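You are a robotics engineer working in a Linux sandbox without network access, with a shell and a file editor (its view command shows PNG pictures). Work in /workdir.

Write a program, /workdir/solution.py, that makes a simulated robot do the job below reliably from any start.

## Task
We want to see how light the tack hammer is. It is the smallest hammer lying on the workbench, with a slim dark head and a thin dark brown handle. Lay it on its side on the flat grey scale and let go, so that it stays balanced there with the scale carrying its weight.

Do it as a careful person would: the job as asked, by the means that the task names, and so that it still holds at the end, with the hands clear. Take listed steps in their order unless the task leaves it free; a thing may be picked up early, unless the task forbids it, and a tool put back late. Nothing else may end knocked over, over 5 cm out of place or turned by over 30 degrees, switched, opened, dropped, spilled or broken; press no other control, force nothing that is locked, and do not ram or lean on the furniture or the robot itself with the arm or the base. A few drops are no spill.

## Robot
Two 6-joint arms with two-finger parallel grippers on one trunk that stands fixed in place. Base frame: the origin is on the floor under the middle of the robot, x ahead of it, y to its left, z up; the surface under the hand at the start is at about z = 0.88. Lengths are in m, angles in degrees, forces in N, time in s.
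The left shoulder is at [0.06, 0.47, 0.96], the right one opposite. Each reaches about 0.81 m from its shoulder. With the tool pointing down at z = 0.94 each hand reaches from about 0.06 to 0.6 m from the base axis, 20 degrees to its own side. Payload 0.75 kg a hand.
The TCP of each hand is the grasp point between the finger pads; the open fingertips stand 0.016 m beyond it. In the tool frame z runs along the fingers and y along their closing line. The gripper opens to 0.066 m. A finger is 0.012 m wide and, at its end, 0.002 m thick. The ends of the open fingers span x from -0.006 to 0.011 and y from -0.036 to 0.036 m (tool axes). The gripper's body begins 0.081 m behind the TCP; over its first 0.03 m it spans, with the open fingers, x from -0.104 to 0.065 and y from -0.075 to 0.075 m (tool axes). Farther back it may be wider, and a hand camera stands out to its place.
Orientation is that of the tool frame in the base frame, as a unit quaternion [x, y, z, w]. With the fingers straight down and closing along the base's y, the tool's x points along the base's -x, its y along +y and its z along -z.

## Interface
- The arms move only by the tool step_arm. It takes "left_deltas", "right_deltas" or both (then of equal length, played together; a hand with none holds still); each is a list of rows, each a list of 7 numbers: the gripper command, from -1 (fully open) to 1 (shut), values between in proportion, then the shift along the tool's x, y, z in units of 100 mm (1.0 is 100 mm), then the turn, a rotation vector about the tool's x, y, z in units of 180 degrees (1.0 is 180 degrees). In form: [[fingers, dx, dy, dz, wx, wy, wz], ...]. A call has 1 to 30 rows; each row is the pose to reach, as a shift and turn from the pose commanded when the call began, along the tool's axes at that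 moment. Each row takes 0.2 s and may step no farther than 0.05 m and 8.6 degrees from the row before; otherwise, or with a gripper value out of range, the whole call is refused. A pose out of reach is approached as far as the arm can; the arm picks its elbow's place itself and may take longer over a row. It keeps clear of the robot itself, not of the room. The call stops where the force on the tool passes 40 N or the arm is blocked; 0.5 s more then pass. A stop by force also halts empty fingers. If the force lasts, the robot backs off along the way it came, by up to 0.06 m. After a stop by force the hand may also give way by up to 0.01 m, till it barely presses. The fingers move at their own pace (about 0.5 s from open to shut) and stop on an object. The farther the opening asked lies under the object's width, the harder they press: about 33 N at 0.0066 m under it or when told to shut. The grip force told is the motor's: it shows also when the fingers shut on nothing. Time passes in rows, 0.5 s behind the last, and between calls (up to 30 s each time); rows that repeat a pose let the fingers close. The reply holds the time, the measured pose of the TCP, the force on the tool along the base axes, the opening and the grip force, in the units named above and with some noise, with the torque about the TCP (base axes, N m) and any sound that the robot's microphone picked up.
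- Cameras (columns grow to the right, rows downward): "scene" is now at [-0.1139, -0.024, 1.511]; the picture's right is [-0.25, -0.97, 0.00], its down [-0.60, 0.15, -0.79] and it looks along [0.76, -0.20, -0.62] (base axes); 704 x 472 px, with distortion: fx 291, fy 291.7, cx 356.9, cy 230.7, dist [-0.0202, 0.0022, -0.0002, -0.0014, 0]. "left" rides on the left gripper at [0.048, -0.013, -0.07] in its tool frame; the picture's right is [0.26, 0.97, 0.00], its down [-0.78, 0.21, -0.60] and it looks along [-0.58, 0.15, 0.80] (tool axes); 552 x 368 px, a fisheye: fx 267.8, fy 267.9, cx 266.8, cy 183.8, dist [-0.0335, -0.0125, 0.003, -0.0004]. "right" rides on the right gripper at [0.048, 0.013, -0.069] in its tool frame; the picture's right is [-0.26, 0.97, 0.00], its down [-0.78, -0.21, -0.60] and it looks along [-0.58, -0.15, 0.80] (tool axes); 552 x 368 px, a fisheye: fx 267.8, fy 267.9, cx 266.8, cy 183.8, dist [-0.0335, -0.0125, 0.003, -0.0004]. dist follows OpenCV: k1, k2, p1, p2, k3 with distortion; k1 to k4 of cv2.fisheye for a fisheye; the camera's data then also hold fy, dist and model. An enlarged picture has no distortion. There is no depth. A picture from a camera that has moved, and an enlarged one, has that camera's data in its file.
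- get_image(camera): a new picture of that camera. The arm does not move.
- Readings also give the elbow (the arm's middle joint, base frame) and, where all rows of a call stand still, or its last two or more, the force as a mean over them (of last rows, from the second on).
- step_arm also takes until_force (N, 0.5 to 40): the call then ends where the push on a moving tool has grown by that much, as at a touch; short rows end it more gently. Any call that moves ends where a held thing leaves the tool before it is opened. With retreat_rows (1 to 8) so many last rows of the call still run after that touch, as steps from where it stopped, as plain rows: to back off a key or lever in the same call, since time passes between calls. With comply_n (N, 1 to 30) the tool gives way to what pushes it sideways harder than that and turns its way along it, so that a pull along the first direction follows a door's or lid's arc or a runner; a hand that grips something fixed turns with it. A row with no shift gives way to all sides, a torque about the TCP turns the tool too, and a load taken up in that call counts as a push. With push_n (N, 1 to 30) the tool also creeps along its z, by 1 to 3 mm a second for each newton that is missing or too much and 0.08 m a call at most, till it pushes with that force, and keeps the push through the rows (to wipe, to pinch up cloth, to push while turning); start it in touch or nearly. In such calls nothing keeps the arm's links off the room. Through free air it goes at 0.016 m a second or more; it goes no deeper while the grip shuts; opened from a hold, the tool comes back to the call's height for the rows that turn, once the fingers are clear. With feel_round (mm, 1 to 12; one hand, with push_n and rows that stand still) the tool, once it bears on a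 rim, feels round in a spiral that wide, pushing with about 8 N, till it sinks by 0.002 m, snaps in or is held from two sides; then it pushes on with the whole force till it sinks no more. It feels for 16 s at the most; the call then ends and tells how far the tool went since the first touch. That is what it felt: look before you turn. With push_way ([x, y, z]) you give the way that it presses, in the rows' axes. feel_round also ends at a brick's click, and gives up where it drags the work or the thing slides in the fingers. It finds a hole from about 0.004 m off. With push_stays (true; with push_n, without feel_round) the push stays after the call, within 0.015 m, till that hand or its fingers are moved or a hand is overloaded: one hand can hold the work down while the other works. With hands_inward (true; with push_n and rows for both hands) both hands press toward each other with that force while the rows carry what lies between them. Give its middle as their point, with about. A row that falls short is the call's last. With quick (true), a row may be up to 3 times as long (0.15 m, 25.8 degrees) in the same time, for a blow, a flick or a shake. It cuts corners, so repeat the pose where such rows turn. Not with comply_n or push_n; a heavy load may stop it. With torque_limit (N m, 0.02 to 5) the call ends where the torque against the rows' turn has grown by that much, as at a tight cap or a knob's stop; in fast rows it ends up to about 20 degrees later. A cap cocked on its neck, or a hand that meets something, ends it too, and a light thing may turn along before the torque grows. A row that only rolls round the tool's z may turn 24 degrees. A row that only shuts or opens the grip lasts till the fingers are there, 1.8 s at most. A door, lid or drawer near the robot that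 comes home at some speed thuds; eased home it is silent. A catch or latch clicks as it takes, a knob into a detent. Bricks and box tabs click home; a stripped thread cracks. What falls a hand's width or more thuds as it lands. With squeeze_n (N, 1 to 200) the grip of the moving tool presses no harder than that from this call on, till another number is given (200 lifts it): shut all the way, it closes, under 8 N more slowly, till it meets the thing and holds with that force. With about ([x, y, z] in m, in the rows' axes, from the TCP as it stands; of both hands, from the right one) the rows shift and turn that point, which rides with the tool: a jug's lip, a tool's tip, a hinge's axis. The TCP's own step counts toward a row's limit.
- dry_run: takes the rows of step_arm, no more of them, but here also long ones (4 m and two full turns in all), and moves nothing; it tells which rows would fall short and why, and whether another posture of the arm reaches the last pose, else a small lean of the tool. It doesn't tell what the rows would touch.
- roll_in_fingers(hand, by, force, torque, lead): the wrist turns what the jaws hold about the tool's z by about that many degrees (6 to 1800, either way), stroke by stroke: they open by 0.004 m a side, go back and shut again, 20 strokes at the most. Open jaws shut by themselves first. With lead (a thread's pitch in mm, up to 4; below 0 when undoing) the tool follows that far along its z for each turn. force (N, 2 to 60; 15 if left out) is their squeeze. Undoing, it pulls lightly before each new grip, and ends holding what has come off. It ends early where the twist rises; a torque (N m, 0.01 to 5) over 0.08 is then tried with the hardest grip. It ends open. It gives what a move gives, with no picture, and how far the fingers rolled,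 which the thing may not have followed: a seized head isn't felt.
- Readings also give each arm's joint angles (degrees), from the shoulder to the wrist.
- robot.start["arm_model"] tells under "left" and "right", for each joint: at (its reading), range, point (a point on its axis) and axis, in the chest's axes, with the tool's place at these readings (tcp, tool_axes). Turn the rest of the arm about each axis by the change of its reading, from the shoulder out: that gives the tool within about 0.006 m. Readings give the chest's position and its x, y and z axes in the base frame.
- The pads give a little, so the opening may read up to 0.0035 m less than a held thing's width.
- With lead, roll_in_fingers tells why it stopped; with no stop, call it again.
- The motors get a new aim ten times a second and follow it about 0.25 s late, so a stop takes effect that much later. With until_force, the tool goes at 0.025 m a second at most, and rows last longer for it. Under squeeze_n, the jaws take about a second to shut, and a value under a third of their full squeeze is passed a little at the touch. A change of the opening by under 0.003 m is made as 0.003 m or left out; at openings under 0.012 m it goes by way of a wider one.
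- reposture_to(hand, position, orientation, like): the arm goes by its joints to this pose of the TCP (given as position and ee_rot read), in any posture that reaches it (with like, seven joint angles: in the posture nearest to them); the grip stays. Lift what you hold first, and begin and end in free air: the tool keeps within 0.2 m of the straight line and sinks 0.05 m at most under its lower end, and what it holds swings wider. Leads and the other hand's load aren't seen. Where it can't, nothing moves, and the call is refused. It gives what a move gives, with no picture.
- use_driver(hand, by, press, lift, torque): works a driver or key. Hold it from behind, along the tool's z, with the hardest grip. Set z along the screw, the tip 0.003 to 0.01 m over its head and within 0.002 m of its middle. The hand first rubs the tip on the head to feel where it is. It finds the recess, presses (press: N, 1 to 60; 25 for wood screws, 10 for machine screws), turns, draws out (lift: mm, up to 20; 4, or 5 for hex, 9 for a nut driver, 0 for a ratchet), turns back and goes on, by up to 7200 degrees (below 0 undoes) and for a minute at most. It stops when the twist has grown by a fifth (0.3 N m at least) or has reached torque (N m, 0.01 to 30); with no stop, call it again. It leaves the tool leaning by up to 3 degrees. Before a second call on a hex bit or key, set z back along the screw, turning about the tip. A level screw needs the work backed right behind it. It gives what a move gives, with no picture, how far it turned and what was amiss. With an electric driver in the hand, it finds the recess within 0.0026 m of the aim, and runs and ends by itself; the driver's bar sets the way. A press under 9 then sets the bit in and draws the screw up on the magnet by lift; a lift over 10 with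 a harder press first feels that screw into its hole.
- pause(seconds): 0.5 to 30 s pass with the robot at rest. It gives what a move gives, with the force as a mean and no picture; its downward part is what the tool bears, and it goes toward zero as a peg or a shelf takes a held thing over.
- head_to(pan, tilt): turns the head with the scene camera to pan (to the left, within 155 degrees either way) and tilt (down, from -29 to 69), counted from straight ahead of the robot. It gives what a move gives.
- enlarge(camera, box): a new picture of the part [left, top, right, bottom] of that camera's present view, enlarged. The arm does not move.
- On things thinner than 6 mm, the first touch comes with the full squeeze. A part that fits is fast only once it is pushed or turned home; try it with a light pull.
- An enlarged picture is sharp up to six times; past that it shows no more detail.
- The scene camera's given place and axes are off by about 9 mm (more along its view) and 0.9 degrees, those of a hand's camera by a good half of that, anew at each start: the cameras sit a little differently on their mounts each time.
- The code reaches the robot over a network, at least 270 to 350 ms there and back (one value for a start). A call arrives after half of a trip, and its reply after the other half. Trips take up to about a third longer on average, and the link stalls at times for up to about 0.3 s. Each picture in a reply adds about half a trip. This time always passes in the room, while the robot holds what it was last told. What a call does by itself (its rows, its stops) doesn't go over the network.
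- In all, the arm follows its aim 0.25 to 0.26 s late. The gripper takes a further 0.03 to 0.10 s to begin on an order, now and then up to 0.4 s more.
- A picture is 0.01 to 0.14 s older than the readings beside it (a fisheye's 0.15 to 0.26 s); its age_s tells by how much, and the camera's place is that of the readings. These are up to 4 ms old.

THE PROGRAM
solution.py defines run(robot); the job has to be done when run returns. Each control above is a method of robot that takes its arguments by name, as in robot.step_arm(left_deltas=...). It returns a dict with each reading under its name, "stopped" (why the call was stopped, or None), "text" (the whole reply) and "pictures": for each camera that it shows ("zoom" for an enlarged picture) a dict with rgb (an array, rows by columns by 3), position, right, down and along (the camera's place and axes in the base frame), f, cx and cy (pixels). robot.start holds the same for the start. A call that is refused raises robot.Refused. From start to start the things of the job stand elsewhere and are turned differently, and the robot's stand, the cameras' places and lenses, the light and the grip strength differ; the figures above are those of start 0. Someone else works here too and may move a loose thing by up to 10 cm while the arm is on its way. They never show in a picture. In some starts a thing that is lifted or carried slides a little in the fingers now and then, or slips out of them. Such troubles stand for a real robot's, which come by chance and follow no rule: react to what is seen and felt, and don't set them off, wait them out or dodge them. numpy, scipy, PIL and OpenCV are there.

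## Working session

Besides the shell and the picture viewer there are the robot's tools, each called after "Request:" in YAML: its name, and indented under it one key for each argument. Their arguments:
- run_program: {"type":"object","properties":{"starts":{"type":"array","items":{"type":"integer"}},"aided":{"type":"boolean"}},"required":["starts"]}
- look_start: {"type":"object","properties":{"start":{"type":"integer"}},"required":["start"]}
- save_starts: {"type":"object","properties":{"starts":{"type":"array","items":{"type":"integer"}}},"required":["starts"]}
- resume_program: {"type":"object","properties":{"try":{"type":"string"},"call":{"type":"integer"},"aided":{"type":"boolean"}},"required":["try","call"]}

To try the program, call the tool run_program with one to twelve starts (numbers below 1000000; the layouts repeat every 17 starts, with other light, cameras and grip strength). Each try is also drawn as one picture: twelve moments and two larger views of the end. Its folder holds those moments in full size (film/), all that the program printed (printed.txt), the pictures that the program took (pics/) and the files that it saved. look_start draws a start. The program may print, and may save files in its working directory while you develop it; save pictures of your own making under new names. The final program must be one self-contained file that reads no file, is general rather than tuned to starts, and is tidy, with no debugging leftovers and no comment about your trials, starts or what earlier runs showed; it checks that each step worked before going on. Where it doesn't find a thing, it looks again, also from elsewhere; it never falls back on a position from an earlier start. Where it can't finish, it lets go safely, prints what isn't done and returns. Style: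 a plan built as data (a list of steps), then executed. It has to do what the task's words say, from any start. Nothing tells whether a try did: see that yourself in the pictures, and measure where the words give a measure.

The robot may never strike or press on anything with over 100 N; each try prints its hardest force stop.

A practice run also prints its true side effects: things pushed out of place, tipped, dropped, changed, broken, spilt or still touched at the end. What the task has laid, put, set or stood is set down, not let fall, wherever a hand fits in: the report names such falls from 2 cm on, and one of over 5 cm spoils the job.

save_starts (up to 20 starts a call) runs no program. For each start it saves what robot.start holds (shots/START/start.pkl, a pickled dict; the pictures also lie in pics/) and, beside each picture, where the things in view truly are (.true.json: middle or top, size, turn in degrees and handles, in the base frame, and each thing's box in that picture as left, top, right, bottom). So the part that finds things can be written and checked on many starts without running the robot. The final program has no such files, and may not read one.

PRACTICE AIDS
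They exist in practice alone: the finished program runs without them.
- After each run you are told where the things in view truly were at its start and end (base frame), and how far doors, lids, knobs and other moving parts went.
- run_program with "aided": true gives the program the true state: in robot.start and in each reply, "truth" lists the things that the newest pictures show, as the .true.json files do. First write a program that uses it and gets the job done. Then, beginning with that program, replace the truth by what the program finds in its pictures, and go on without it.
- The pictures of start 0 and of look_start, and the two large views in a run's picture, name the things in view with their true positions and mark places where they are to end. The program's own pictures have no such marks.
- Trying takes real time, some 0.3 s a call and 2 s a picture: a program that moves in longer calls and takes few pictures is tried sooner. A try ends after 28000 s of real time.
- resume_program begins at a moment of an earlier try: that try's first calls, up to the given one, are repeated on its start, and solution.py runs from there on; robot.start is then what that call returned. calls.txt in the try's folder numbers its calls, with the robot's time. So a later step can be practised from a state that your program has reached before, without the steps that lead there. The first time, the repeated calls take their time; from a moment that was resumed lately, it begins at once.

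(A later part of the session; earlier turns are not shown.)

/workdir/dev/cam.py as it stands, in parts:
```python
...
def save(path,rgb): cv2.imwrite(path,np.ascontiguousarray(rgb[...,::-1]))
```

View /tmp/ends17.png

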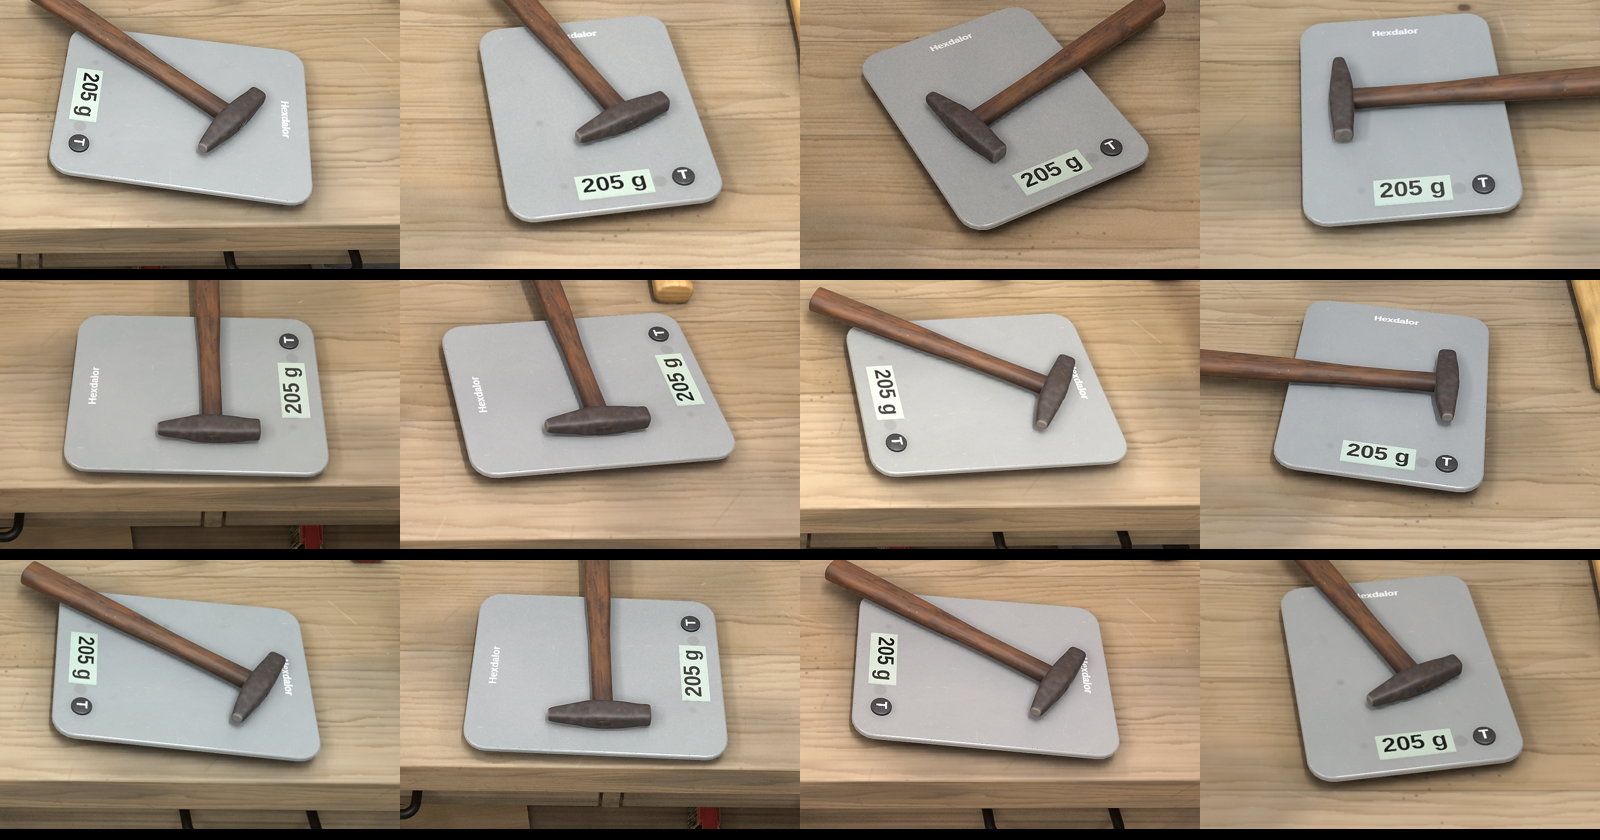

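Request:
run_program:
  starts: [21012,33457,48291,57703,120458,250961,399127,512340,640075,777218,868403,991146]
  aided: false

```text
start 21012: the program ran to its end; ended at 178 s after 148 calls; force stops 0; side effects: none; picture: runs/020_start21012/film.png
truly, at the start (base frame, m): tack hammer middle [0.592, 0.173, 0.89], turned -90.0 degrees; bench scale middle [0.386, -0.181, 0.889], turned 173.0 degrees; bench scale tare button middle [0.341, -0.089, 0.899], slid to -0.0 (shut 0.0, open 0.002); tack tray middle [0.61, 0.75, 0.891], turned -90.0 degrees; gripping tool drawer middle [0.529, 0.74, 0.746], slid to 0.0 (shut 0.0, open 0.36); finishing tool drawer middle [0.529, -0.26, 0.746], slid to 0.0 (shut 0.0, open 0.36); oil dish middle [0.445, -0.465, 0.894], turned -90.0 degrees; dowel middle [0.724, 0.709, 0.889], turned 99.0 degrees; dowel middle [0.724, 0.763, 0.889], turned 89.0 degrees; dowel tray middle [0.73, 0.75, 0.891], turned -90.0 degrees; dowel middle [0.736, 0.736, 0.889], turned 94.0 degrees; dowel middle [0.736, 0.79, 0.889], turned 84.0 degrees
truly, at the end (base frame, m): tack hammer middle [0.424, -0.138, 0.908], turned -37.0 degrees; bench scale middle [0.386, -0.181, 0.889], turned 173.0 degrees; sanding block middle [0.355, -0.56, 0.895], turned -78.0 degrees; oil dish middle [0.445, -0.465, 0.894], turned -90.0 degrees; vice jaw middle [0.285, -0.75, 0.949], slid to 0.0 (shut 0.0, open 0.08); steel bench block middle [0.535, -0.58, 0.892], turned -84.0 degrees; vice screw bar middle [0.21, -0.75, 0.926], turned to 0.0 degrees (shut 0.0, open 200.0); bench scale tare button middle [0.341, -0.089, 0.899], slid to -0.0 (shut 0.0, open 0.002); finishing tool drawer middle [0.529, -0.26, 0.746], slid to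 0.0 (shut 0.0, open 0.36)
truly, parts that move: bench scale tare button slides from 0 (shut) to 2 (open) mm: -0 at the start, -0 to -0 on the way, -0 at the end; gripping tool drawer slides from 0 (shut) to 360 (open) mm: 0 at the start, 0 to 0 on the way, 0 at the end; finishing tool drawer slides from 0 (shut) to 360 (open) mm: 0 at the start, 0 to 0 on the way, 0 at the end; measuring tool drawer slides from 0 (shut) to 360 (open) mm: 0 at the start, 0 to 0 on the way, 0 at the end; vice jaw slides from 0 (shut) to 80 (open) mm: 0 at the start, 0 to 0 on the way, 0 at the end; vice screw bar turns from 0 (shut) to 200 (open) degrees: 0 at the start, 0 to 0 on the way, 0 at the end
done: the tack hammer lies on the scale

start 33457: the program ran to its end; ended at 102 s after 79 calls; force stops 0; side effects: none; picture: runs/020_start33457/film.png
truly, at the start (base frame, m): tack hammer middle [0.542, 0.123, 0.89], turned -90.0 degrees; bench scale middle [0.396, -0.073, 0.889], turned 80.0 degrees; bench scale tare button middle [0.49, -0.033, 0.899], slid to -0.0 (shut 0.0, open 0.002); measuring tool drawer middle [0.479, 0.19, 0.746], slid to 0.0 (shut 0.0, open 0.36)
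truly, at the end (base frame, m): tack hammer middle [0.439, -0.121, 0.908], turned -127.0 degrees; bench scale middle [0.396, -0.073, 0.889], turned 80.0 degrees; oil dish middle [0.395, -0.515, 0.894], turned -90.0 degrees; sanding block middle [0.305, -0.61, 0.895], turned -78.0 degrees; steel bench block middle [0.485, -0.63, 0.892], turned -84.0 degrees; vice jaw middle [0.235, -0.8, 0.949], slid to 0.0 (shut 0.0, open 0.08); finishing tool drawer middle [0.479, -0.31, 0.746], slid to 0.0 (shut 0.0, open 0.36); vice screw bar middle [0.16, -0.8, 0.926], turned to 0.0 degrees (shut 0.0, open 200.0); tack tray middle [0.56, 0.7, 0.891], turned -90.0 degrees
truly, parts that move: bench scale tare button slides from 0 (shut) to 2 (open) mm: -0 at the start, -0 to -0 on the way, -0 at the end; measuring tool drawer slides from 0 (shut) to 360 (open) mm: 0 at the start, 0 to 0 on the way, 0 at the end; finishing tool drawer slides from 0 (shut) to 360 (open) mm: 0 at the start, 0 to 0 on the way, 0 at the end; vice jaw slides from 0 (shut) to 80 (open) mm: 0 at the start, 0 to 0 on the way, 0 at the end; vice screw bar turns from 0 (shut) to 200 (open) degrees: 0 at the start, 0 to 0 on the way, 0 at the end
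done: the tack hammer lies on the scale

start 48291: the program ran to its end; ended at 192 s after 151 calls; force stops 0; side effects: none; picture: runs/020_start48291/film.png
truly, at the start (base frame, m): tack hammer middle [0.592, 0.073, 0.89], turned -90.0 degrees; bench scale middle [0.534, -0.115, 0.889], turned -100.0 degrees; bench scale tare button middle [0.44, -0.154, 0.899], slid to -0.0 (shut 0.0, open 0.002); tack tray middle [0.61, 0.65, 0.891], turned -90.0 degrees; gripping tool drawer middle [0.529, 0.64, 0.746], slid to 0.0 (shut 0.0, open 0.36); dowel middle [0.724, 0.663, 0.889], turned 89.0 degrees; dowel tray middle [0.73, 0.65, 0.891], turned -90.0 degrees; dowel middle [0.736, 0.69, 0.889], turned 84.0 degrees; dowel middle [0.724, 0.609, 0.889], turned 99.0 degrees; dowel middle [0.736, 0.636, 0.889], turned 94.0 degrees
truly, at the end (base frame, m): tack hammer middle [0.559, -0.066, 0.907], turned -7.0 degrees; bench scale middle [0.534, -0.115, 0.889], turned -100.0 degrees; oil dish middle [0.445, -0.565, 0.894], turned -90.0 degrees; sanding block middle [0.355, -0.66, 0.895], turned -78.0 degrees; bench scale tare button middle [0.44, -0.154, 0.899], slid to -0.0 (shut 0.0, open 0.002); steel bench block middle [0.535, -0.68, 0.892], turned -84.0 degrees; finishing tool drawer middle [0.529, -0.36, 0.746], slid to 0.0 (shut 0.0, open 0.36); tack tray middle [0.61, 0.65, 0.891], turned -90.0 degrees; vice jaw middle [0.285, -0.85, 0.949], slid to 0.0 (shut 0.0, open 0.08)
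truly, parts that move: bench scale tare button slides from 0 (shut) to 2 (open) mm: -0 at the start, -0 to -0 on the way, -0 at the end; gripping tool drawer slides from 0 (shut) to 360 (open) mm: 0 at the start, 0 to 0 on the way, 0 at the end; finishing tool drawer slides from 0 (shut) to 360 (open) mm: 0 at the start, 0 to 0 on the way, 0 at the end; vice jaw slides from 0 (shut) to 80 (open) mm: 0 at the start, 0 to 0 on the way, 0 at the end; measuring tool drawer slides from 0 (shut) to 360 (open) mm: 0 at the start, 0 to 0 on the way, 0 at the end
done: the tack hammer lies on the scale

start 57703: the program ran to its end; ended at 108 s after 80 calls; force stops 0; side effects: none; picture: runs/020_start57703/film.png
truly, at the start (base frame, m): tack hammer middle [0.542, 0.173, 0.89], turned -90.0 degrees; bench scale middle [0.34, -0.147, 0.889], turned 170.0 degrees; bench scale tare button middle [0.301, -0.053, 0.899], slid to -0.0 (shut 0.0, open 0.002); tack tray middle [0.56, 0.75, 0.891], turned -90.0 degrees; gripping tool drawer middle [0.479, 0.74, 0.746], slid to 0.0 (shut 0.0, open 0.36); dowel middle [0.674, 0.709, 0.889], turned 99.0 degrees; dowel middle [0.674, 0.763, 0.889], turned 89.0 degrees; dowel tray middle [0.68, 0.75, 0.891], turned -90.0 degrees; dowel middle [0.686, 0.736, 0.889], turned 94.0 degrees; dowel middle [0.686, 0.79, 0.889], turned 84.0 degrees; finishing tool drawer middle [0.479, -0.26, 0.746], slid to 0.0 (shut 0.0, open 0.36); oil dish middle [0.395, -0.465, 0.894], turned -90.0 degrees
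truly, at the end (base frame, m): tack hammer middle [0.367, -0.199, 0.908], turned -164.0 degrees; bench scale middle [0.34, -0.147, 0.889], turned 170.0 degrees; oil dish middle [0.395, -0.465, 0.894], turned -90.0 degrees; sanding block middle [0.305, -0.56, 0.895], turned -78.0 degrees; steel bench block middle [0.485, -0.58, 0.892], turned -84.0 degrees; vice jaw middle [0.235, -0.75, 0.949], slid to 0.0 (shut 0.0, open 0.08); vice screw bar middle [0.16, -0.75, 0.926], turned to 0.0 degrees (shut 0.0, open 200.0); bench scale tare button middle [0.301, -0.053, 0.899], slid to -0.0 (shut 0.0, open 0.002); finishing tool drawer middle [0.479, -0.26, 0.746], slid to 0.0 (shut 0.0, open 0.36); measuring tool drawer middle [0.479, 0.24, 0.746], slid to 0.0 (shut 0.0, open 0.36); pine block middle [0.56, -0.73, 0.924], turned -94.0 degrees
truly, parts that move: bench scale tare button slides from 0 (shut) to 2 (open) mm: -0 at the start, -0 to -0 on the way, -0 at the end; gripping tool drawer slides from 0 (shut) to 360 (open) mm: 0 at the start, 0 to 0 on the way, 0 at the end; finishing tool drawer slides from 0 (shut) to 360 (open) mm: 0 at the start, 0 to 0 on the way, 0 at the end; measuring tool drawer slides from 0 (shut) to 360 (open) mm: 0 at the start, 0 to 0 on the way, 0 at the end; vice jaw slides from 0 (shut) to 80 (open) mm: 0 at the start, 0 to 0 on the way, 0 at the end; vice screw bar turns from 0 (shut) to 200 (open) degrees: 0 at the start, 0 to 0 on the way, 0 at the end
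done: the tack hammer lies on the scale

start 120458: the program ran to its end; ended at 108 s after 81 calls; force stops 0; side effects: none; picture: runs/020_start120458/film.png
truly, at the start (base frame, m): tack hammer middle [0.542, 0.123, 0.89], turned -90.0 degrees; bench scale middle [0.441, -0.03, 0.889], turned -86.0 degrees; bench scale tare button middle [0.359, -0.091, 0.899], slid to -0.0 (shut 0.0, open 0.002); finishing tool drawer middle [0.479, -0.31, 0.746], slid to 0.0 (shut 0.0, open 0.36); measuring tool drawer middle [0.479, 0.19, 0.746], slid to 0.0 (shut 0.0, open 0.36); oil dish middle [0.395, -0.515, 0.894], turned -90.0 degrees
truly, at the end (base frame, m): tack hammer middle [0.452, -0.089, 0.907], turned -173.0 degrees; bench scale middle [0.441, -0.03, 0.889], turned -86.0 degrees; oil dish middle [0.395, -0.515, 0.894], turned -90.0 degrees; sanding block middle [0.305, -0.61, 0.895], turned -78.0 degrees; steel bench block middle [0.485, -0.63, 0.892], turned -84.0 degrees; bench scale tare button middle [0.359, -0.091, 0.899], slid to -0.0 (shut 0.0, open 0.002); vice jaw middle [0.235, -0.8, 0.949], slid to 0.0 (shut 0.0, open 0.08); finishing tool drawer middle [0.479, -0.31, 0.746], slid to 0.0 (shut 0.0, open 0.36); vice screw bar middle [0.16, -0.8, 0.926], turned to 0.0 degrees (shut 0.0, open 200.0); tack tray middle [0.56, 0.7, 0.891], turned -90.0 degrees
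truly, parts that move: bench scale tare button slides from 0 (shut) to 2 (open) mm: -0 at the start, -0 to -0 on the way, -0 at the end; finishing tool drawer slides from 0 (shut) to 360 (open) mm: 0 at the start, 0 to 0 on the way, 0 at the end; measuring tool drawer slides from 0 (shut) to 360 (open) mm: 0 at the start, 0 to 0 on the way, 0 at the end; vice jaw slides from 0 (shut) to 80 (open) mm: 0 at the start, 0 to 0 on the way, 0 at the end; vice screw bar turns from 0 (shut) to 200 (open) degrees: 0 at the start, 0 to 0 on the way, 0 at the end
done: the tack hammer lies on the scale

start 250961: the program ran to its end; ended at 94 s after 70 calls; force stops 0; side effects: none; picture: runs/020_start250961/film.png
truly, at the start (base frame, m): tack hammer middle [0.542, 0.173, 0.89], turned -90.0 degrees; bench scale middle [0.487, -0.015, 0.889], turned -62.0 degrees; bench scale tare button middle [0.437, -0.104, 0.899], slid to -0.0 (shut 0.0, open 0.002); tack tray middle [0.56, 0.75, 0.891], turned -90.0 degrees; finishing tool drawer middle [0.479, -0.26, 0.746], slid to 0.0 (shut 0.0, open 0.36); gripping tool drawer middle [0.479, 0.74, 0.746], slid to 0.0 (shut 0.0, open 0.36); oil dish middle [0.395, -0.465, 0.894], turned -90.0 degrees; dowel middle [0.674, 0.763, 0.889], turned 89.0 degrees; dowel middle [0.674, 0.709, 0.889], turned 99.0 degrees; dowel tray middle [0.68, 0.75, 0.891], turned -90.0 degrees; dowel middle [0.686, 0.736, 0.889], turned 94.0 degrees; dowel middle [0.686, 0.79, 0.889], turned 84.0 degrees
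truly, at the end (base frame, m): tack hammer middle [0.531, -0.06, 0.907], turned -142.0 degrees; bench scale middle [0.487, -0.015, 0.889], turned -62.0 degrees; oil dish middle [0.395, -0.465, 0.894], turned -90.0 degrees; sanding block middle [0.305, -0.56, 0.895], turned -78.0 degrees; steel bench block middle [0.485, -0.58, 0.892], turned -84.0 degrees; vice jaw middle [0.235, -0.75, 0.949], slid to 0.0 (shut 0.0, open 0.08); vice screw bar middle [0.16, -0.75, 0.926], turned to 0.0 degrees (shut 0.0, open 200.0); bench scale tare button middle [0.437, -0.104, 0.899], slid to -0.0 (shut 0.0, open 0.002); finishing tool drawer middle [0.479, -0.26, 0.746], slid to 0.0 (shut 0.0, open 0.36); measuring tool drawer middle [0.479, 0.24, 0.746], slid to 0.0 (shut 0.0, open 0.36); pine block middle [0.56, -0.73, 0.924], turned -94.0 degrees
truly, parts that move: bench scale tare button slides from 0 (shut) to 2 (open) mm: -0 at the start, -0 to -0 on the way, -0 at the end; finishing tool drawer slides from 0 (shut) to 360 (open) mm: 0 at the start, 0 to 0 on the way, 0 at the end; gripping tool drawer slides from 0 (shut) to 360 (open) mm: 0 at the start, 0 to 0 on the way, 0 at the end; vice jaw slides from 0 (shut) to 80 (open) mm: 0 at the start, 0 to 0 on the way, 0 at the end; vice screw bar turns from 0 (shut) to 200 (open) degrees: 0 at the start, 0 to 0 on the way, 0 at the end; measuring tool drawer slides from 0 (shut) to 360 (open) mm: 0 at the start, 0 to 0 on the way, 0 at the end
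done: the tack hammer lies on the scale

start 399127: the program ran to its end; ended at 98 s after 81 calls; force stops 0; side effects: none; picture: runs/020_start399127/film.png
truly, at the start (base frame, m): tack hammer middle [0.542, 0.123, 0.89], turned -90.0 degrees; bench scale middle [0.396, -0.073, 0.889], turned 80.0 degrees; bench scale tare button middle [0.49, -0.033, 0.899], slid to -0.0 (shut 0.0, open 0.002); tack tray middle [0.56, 0.7, 0.891], turned -90.0 degrees; gripping tool drawer middle [0.479, 0.69, 0.746], slid to 0.0 (shut 0.0, open 0.36); dowel middle [0.674, 0.713, 0.889], turned 89.0 degrees; dowel middle [0.674, 0.659, 0.889], turned 99.0 degrees; dowel tray middle [0.68, 0.7, 0.891], turned -90.0 degrees; dowel middle [0.686, 0.74, 0.889], turned 84.0 degrees; dowel middle [0.686, 0.686, 0.889], turned 94.0 degrees; finishing tool drawer middle [0.479, -0.31, 0.746], slid to 0.0 (shut 0.0, open 0.36); measuring tool drawer middle [0.479, 0.19, 0.746], slid to 0.0 (shut 0.0, open 0.36)
truly, at the end (base frame, m): tack hammer middle [0.434, -0.121, 0.908], turned -127.0 degrees; bench scale middle [0.396, -0.073, 0.889], turned 80.0 degrees; oil dish middle [0.395, -0.515, 0.894], turned -90.0 degrees; sanding block middle [0.305, -0.61, 0.895], turned -78.0 degrees; steel bench block middle [0.485, -0.63, 0.892], turned -84.0 degrees; vice jaw middle [0.235, -0.8, 0.949], slid to 0.0 (shut 0.0, open 0.08); finishing tool drawer middle [0.479, -0.31, 0.746], slid to 0.0 (shut 0.0, open 0.36); vice screw bar middle [0.16, -0.8, 0.926], turned to 0.0 degrees (shut 0.0, open 200.0); tack tray middle [0.56, 0.7, 0.891], turned -90.0 degrees
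truly, parts that move: bench scale tare button slides from 0 (shut) to 2 (open) mm: -0 at the start, -0 to -0 on the way, -0 at the end; gripping tool drawer slides from 0 (shut) to 360 (open) mm: 0 at the start, 0 to 0 on the way, 0 at the end; finishing tool drawer slides from 0 (shut) to 360 (open) mm: 0 at the start, 0 to 0 on the way, 0 at the end; measuring tool drawer slides from 0 (shut) to 360 (open) mm: 0 at the start, 0 to 0 on the way, 0 at the end; vice jaw slides from 0 (shut) to 80 (open) mm: 0 at the start, 0 to 0 on the way, 0 at the end; vice screw bar turns from 0 (shut) to 200 (open) degrees: 0 at the start, 0 to 0 on the way, 0 at the end
done: the tack hammer lies on the scale

start 512340: the program ran to its end; ended at 189 s after 149 calls; force stops 0; side effects: none; picture: runs/020_start512340/film.png
truly, at the start (base frame, m): tack hammer middle [0.592, 0.073, 0.89], turned -90.0 degrees; bench scale middle [0.534, -0.115, 0.889], turned -100.0 degrees; bench scale tare button middle [0.44, -0.154, 0.899], slid to -0.0 (shut 0.0, open 0.002); tack tray middle [0.61, 0.65, 0.891], turned -90.0 degrees; gripping tool drawer middle [0.529, 0.64, 0.746], slid to 0.0 (shut 0.0, open 0.36); dowel middle [0.724, 0.663, 0.889], turned 89.0 degrees; finishing tool drawer middle [0.529, -0.36, 0.746], slid to 0.0 (shut 0.0, open 0.36); dowel tray middle [0.73, 0.65, 0.891], turned -90.0 degrees; dowel middle [0.736, 0.69, 0.889], turned 84.0 degrees; dowel middle [0.724, 0.609, 0.889], turned 99.0 degrees; dowel middle [0.736, 0.636, 0.889], turned 94.0 degrees
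truly, at the end (base frame, m): tack hammer middle [0.541, -0.038, 0.907], turned -8.0 degrees; bench scale middle [0.534, -0.115, 0.889], turned -100.0 degrees; oil dish middle [0.445, -0.565, 0.894], turned -90.0 degrees; sanding block middle [0.355, -0.66, 0.895], turned -78.0 degrees; bench scale tare button middle [0.44, -0.154, 0.899], slid to -0.0 (shut 0.0, open 0.002); steel bench block middle [0.535, -0.68, 0.892], turned -84.0 degrees; finishing tool drawer middle [0.529, -0.36, 0.746], slid to 0.0 (shut 0.0, open 0.36); tack tray middle [0.61, 0.65, 0.891], turned -90.0 degrees; vice jaw middle [0.285, -0.85, 0.949], slid to 0.0 (shut 0.0, open 0.08)
truly, parts that move: bench scale tare button slides from 0 (shut) to 2 (open) mm: -0 at the start, -0 to -0 on the way, -0 at the end; gripping tool drawer slides from 0 (shut) to 360 (open) mm: 0 at the start, 0 to 0 on the way, 0 at the end; finishing tool drawer slides from 0 (shut) to 360 (open) mm: 0 at the start, 0 to 0 on the way, 0 at the end; vice jaw slides from 0 (shut) to 80 (open) mm: 0 at the start, 0 to 0 on the way, 0 at the end; measuring tool drawer slides from 0 (shut) to 360 (open) mm: 0 at the start, 0 to 0 on the way, 0 at the end
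done: the tack hammer lies on the scale

start 640075: the program ran to its end; ended at 98 s after 78 calls; force stops 0; side effects: none; picture: runs/020_start640075/film.png
truly, at the start (base frame, m): tack hammer middle [0.542, 0.173, 0.89], turned -90.0 degrees; bench scale middle [0.397, 0.005, 0.889], turned -85.0 degrees; bench scale tare button middle [0.317, -0.058, 0.899], slid to -0.0 (shut 0.0, open 0.002); finishing tool drawer middle [0.479, -0.26, 0.746], slid to 0.0 (shut 0.0, open 0.36); measuring tool drawer middle [0.479, 0.24, 0.746], slid to 0.0 (shut 0.0, open 0.36); oil dish middle [0.395, -0.465, 0.894], turned -90.0 degrees
truly, at the end (base frame, m): tack hammer middle [0.411, -0.057, 0.907], turned -175.0 degrees; bench scale middle [0.397, 0.005, 0.889], turned -85.0 degrees; oil dish middle [0.395, -0.465, 0.894], turned -90.0 degrees; sanding block middle [0.305, -0.56, 0.895], turned -78.0 degrees; steel bench block middle [0.485, -0.58, 0.892], turned -84.0 degrees; vice jaw middle [0.235, -0.75, 0.949], slid to 0.0 (shut 0.0, open 0.08); vice screw bar middle [0.16, -0.75, 0.926], turned to 0.0 degrees (shut 0.0, open 200.0); bench scale tare button middle [0.317, -0.058, 0.899], slid to -0.0 (shut 0.0, open 0.002); finishing tool drawer middle [0.479, -0.26, 0.746], slid to 0.0 (shut 0.0, open 0.36); measuring tool drawer middle [0.479, 0.24, 0.746], slid to 0.0 (shut 0.0, open 0.36); pine block middle [0.56, -0.73, 0.924], turned -94.0 degrees
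truly, parts that move: bench scale tare button slides from 0 (shut) to 2 (open) mm: -0 at the start, -0 to -0 on the way, -0 at the end; finishing tool drawer slides from 0 (shut) to 360 (open) mm: 0 at the start, 0 to 0 on the way, 0 at the end; measuring tool drawer slides from 0 (shut) to 360 (open) mm: 0 at the start, 0 to 0 on the way, 0 at the end; vice jaw slides from 0 (shut) to 80 (open) mm: 0 at the start, 0 to 0 on the way, 0 at the end; vice screw bar turns from 0 (shut) to 200 (open) degrees: 0 at the start, 0 to 0 on the way, 0 at the end
done: the tack hammer lies on the scale

start 777218: the program ran to its end; ended at 173 s after 137 calls; force stops 0; side effects: none; picture: runs/020_start777218/film.png
truly, at the start (base frame, m): tack hammer middle [0.542, 0.073, 0.89], turned -90.0 degrees; bench scale middle [0.336, -0.188, 0.889], turned -15.0 degrees; bench scale tare button middle [0.367, -0.285, 0.899], slid to -0.0 (shut 0.0, open 0.002); tack tray middle [0.56, 0.65, 0.891], turned -90.0 degrees; gripping tool drawer middle [0.479, 0.64, 0.746], slid to 0.0 (shut 0.0, open 0.36); dowel middle [0.674, 0.663, 0.889], turned 89.0 degrees; dowel middle [0.674, 0.609, 0.889], turned 99.0 degrees; dowel tray middle [0.68, 0.65, 0.891], turned -90.0 degrees; finishing tool drawer middle [0.479, -0.36, 0.746], slid to 0.0 (shut 0.0, open 0.36); dowel middle [0.686, 0.69, 0.889], turned 84.0 degrees; dowel middle [0.686, 0.636, 0.889], turned 94.0 degrees; oil dish middle [0.395, -0.565, 0.894], turned -90.0 degrees; hickory curved claw hammer middle [0.658, -0.323, 0.894], turned 88.0 degrees; started dowel middle [0.77, -0.055, 0.977], turned -90.0 degrees
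truly, at the end (base frame, m): tack hammer middle [0.394, -0.195, 0.907], turned -106.0 degrees; bench scale middle [0.336, -0.188, 0.889], turned -15.0 degrees; bench scale tare button middle [0.367, -0.285, 0.899], slid to -0.0 (shut 0.0, open 0.002); oil dish middle [0.395, -0.565, 0.894], turned -90.0 degrees; sanding block middle [0.305, -0.66, 0.895], turned -78.0 degrees; steel bench block middle [0.485, -0.68, 0.892], turned -84.0 degrees; finishing tool drawer middle [0.479, -0.36, 0.746], slid to 0.0 (shut 0.0, open 0.36); tack tray middle [0.56, 0.65, 0.891], turned -90.0 degrees; gripping tool drawer middle [0.479, 0.64, 0.746], slid to 0.0 (shut 0.0, open 0.36)
truly, parts that move: bench scale tare button slides from 0 (shut) to 2 (open) mm: -0 at the start, -0 to -0 on the way, -0 at the end; gripping tool drawer slides from 0 (shut) to 360 (open) mm: 0 at the start, 0 to 0 on the way, 0 at the end; finishing tool drawer slides from 0 (shut) to 360 (open) mm: 0 at the start, 0 to 0 on the way, 0 at the end; measuring tool drawer slides from 0 (shut) to 360 (open) mm: 0 at the start, 0 to 0 on the way, 0 at the end
done: the tack hammer lies on the scale

start 868403: the program ran to its end; ended at 86 s after 68 calls; force stops 0; side effects: none; picture: runs/020_start868403/film.png
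truly, at the start (base frame, m): tack hammer middle [0.542, 0.123, 0.89], turned -90.0 degrees; bench scale middle [0.318, -0.038, 0.889], turned -2.0 degrees; bench scale tare button middle [0.37, -0.126, 0.899], slid to -0.0 (shut 0.0, open 0.002); tack tray middle [0.56, 0.7, 0.891], turned -90.0 degrees; gripping tool drawer middle [0.479, 0.69, 0.746], slid to 0.0 (shut 0.0, open 0.36); dowel middle [0.674, 0.713, 0.889], turned 89.0 degrees; dowel middle [0.674, 0.659, 0.889], turned 99.0 degrees; dowel tray middle [0.68, 0.7, 0.891], turned -90.0 degrees; dowel middle [0.686, 0.74, 0.889], turned 84.0 degrees; dowel middle [0.686, 0.686, 0.889], turned 94.0 degrees; finishing tool drawer middle [0.479, -0.31, 0.746], slid to 0.0 (shut 0.0, open 0.36)
truly, at the end (base frame, m): tack hammer middle [0.386, -0.033, 0.907], turned -90.0 degrees; bench scale middle [0.318, -0.038, 0.889], turned -2.0 degrees; oil dish middle [0.395, -0.515, 0.894], turned -90.0 degrees; sanding block middle [0.305, -0.61, 0.895], turned -78.0 degrees; steel bench block middle [0.485, -0.63, 0.892], turned -84.0 degrees; bench scale tare button middle [0.37, -0.126, 0.899], slid to -0.0 (shut 0.0, open 0.002); vice jaw middle [0.235, -0.8, 0.949], slid to 0.0 (shut 0.0, open 0.08); finishing tool drawer middle [0.479, -0.31, 0.746], slid to 0.0 (shut 0.0, open 0.36); vice screw bar middle [0.16, -0.8, 0.926], turned to 0.0 degrees (shut 0.0, open 200.0); tack tray middle [0.56, 0.7, 0.891], turned -90.0 degrees
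truly, parts that move: bench scale tare button slides from 0 (shut) to 2 (open) mm: -0 at the start, -0 to -0 on the way, -0 at the end; gripping tool drawer slides from 0 (shut) to 360 (open) mm: 0 at the start, 0 to 0 on the way, 0 at the end; finishing tool drawer slides from 0 (shut) to 360 (open) mm: 0 at the start, 0 to 0 on the way, 0 at the end; vice jaw slides from 0 (shut) to 80 (open) mm: 0 at the start, 0 to 0 on the way, 0 at the end; measuring tool drawer slides from 0 (shut) to 360 (open) mm: 0 at the start, 0 to 0 on the way, 0 at the end; vice screw bar turns from 0 (shut) to 200 (open) degrees: 0 at the start, 0 to 0 on the way, 0 at the end
done: the tack hammer lies on the scale

start 991146: the program ran to its end; ended at 176 s after 142 calls; force stops 0; side effects: none; picture: runs/020_start991146/film.png
truly, at the start (base frame, m): tack hammer middle [0.542, 0.073, 0.89], turned -90.0 degrees; bench scale middle [0.336, -0.188, 0.889], turned -15.0 degrees; bench scale tare button middle [0.367, -0.285, 0.899], slid to -0.0 (shut 0.0, open 0.002); tack tray middle [0.56, 0.65, 0.891], turned -90.0 degrees; gripping tool drawer middle [0.479, 0.64, 0.746], slid to 0.0 (shut 0.0, open 0.36); dowel middle [0.674, 0.663, 0.889], turned 89.0 degrees; dowel middle [0.674, 0.609, 0.889], turned 99.0 degrees; dowel tray middle [0.68, 0.65, 0.891], turned -90.0 degrees; finishing tool drawer middle [0.479, -0.36, 0.746], slid to 0.0 (shut 0.0, open 0.36); dowel middle [0.686, 0.69, 0.889], turned 84.0 degrees; dowel middle [0.686, 0.636, 0.889], turned 94.0 degrees; oil dish middle [0.395, -0.565, 0.894], turned -90.0 degrees; hickory curved claw hammer middle [0.658, -0.323, 0.894], turned 88.0 degrees
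truly, at the end (base frame, m): tack hammer middle [0.397, -0.203, 0.907], turned -106.0 degrees; bench scale middle [0.336, -0.187, 0.889], turned -15.0 degrees; bench scale tare button middle [0.367, -0.285, 0.899], slid to -0.0 (shut 0.0, open 0.002); oil dish middle [0.395, -0.565, 0.894], turned -90.0 degrees; sanding block middle [0.305, -0.66, 0.895], turned -78.0 degrees; steel bench block middle [0.485, -0.68, 0.892], turned -84.0 degrees; finishing tool drawer middle [0.479, -0.36, 0.746], slid to 0.0 (shut 0.0, open 0.36); tack tray middle [0.56, 0.65, 0.891], turned -90.0 degrees; gripping tool drawer middle [0.479, 0.64, 0.746], slid to 0.0 (shut 0.0, open 0.36)
truly, parts that move: bench scale tare button slides from 0 (shut) to 2 (open) mm: -0 at the start, -0 to -0 on the way, -0 at the end; gripping tool drawer slides from 0 (shut) to 360 (open) mm: 0 at the start, 0 to 0 on the way, 0 at the end; finishing tool drawer slides from 0 (shut) to 360 (open) mm: 0 at the start, 0 to 0 on the way, 0 at the end; measuring tool drawer slides from 0 (shut) to 360 (open) mm: 0 at the start, 0 to 0 on the way, 0 at the end
done: the tack hammer lies on the scale
```

```bash
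cd /workdir && python - <<'E'
import glob
from PIL import Image
W,H=400,280; sheet=Image.new('RGB',(4*W,3*H))
for i,d in enumerate(sorted(glob.glob('runs/020_start*'))):
    t=Image.open(sorted(glob.glob(d+'/pics/*_zoom.png'))[-1]).convert('RGB'); t.thumbnail((W,H)); sheet.paste(t,((i%4)*W,(i//4)*H))
sheet.save('/tmp/ends20.png')
E
md5sum solution.py runs/020_start21012/solution.py; tail -5 solution.py
```

```text
28345c417ce088e25ed8858d28c88ded  solution.py
28345c417ce088e25ed8858d28c88ded  runs/020_start21012/solution.py
        return
    if job.hold:
        job.execute(job.plan_to_put_back())
    job.execute([("clear_view",)])
    print("not done: the tack hammer is not confirmed to lie on the scale")
```

View /tmp/ends20.png

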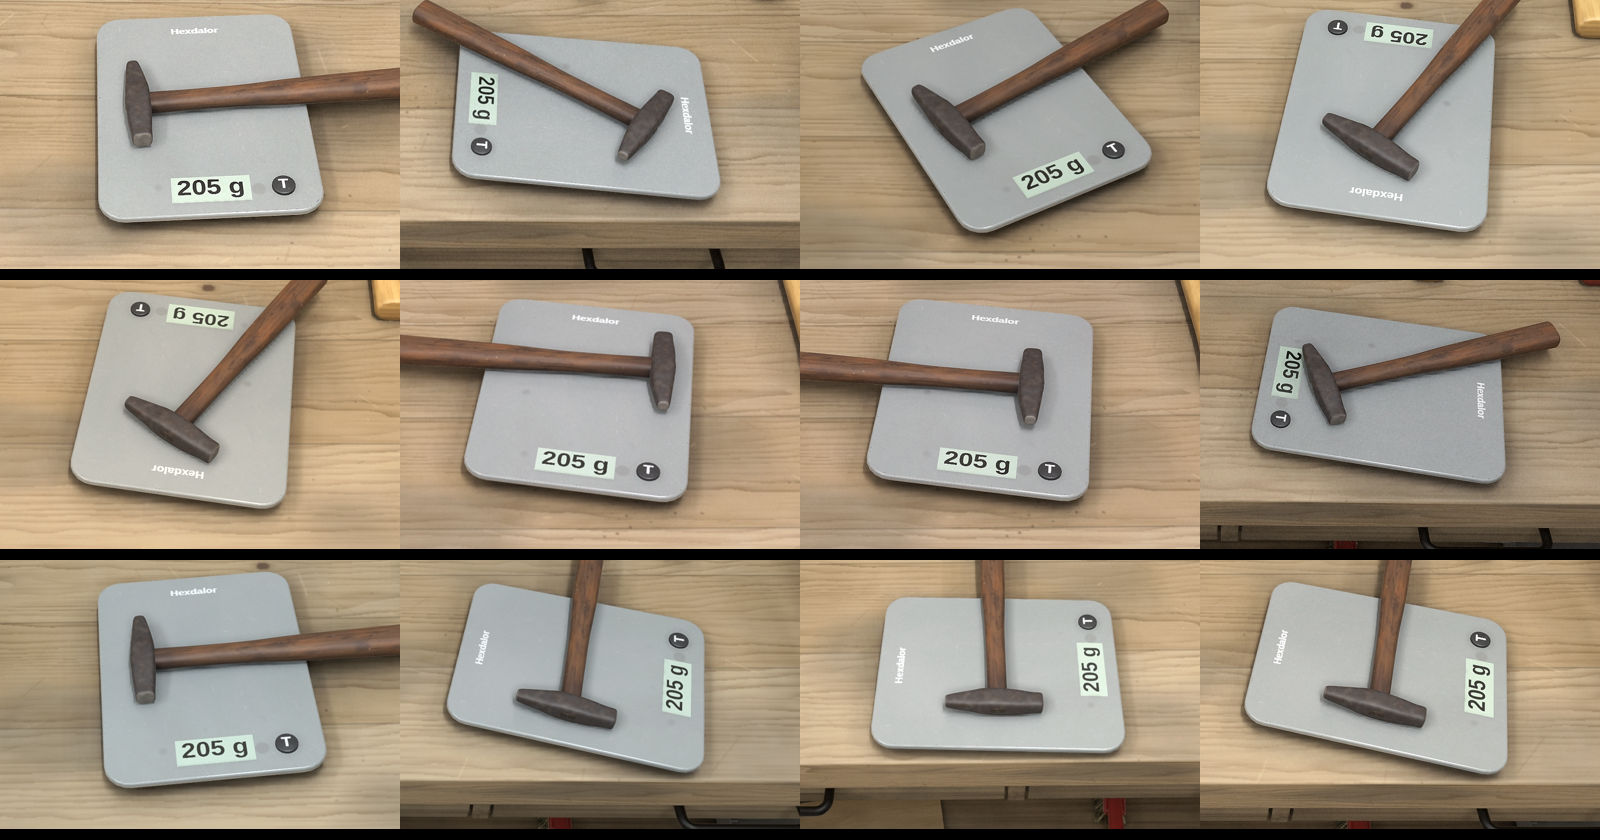

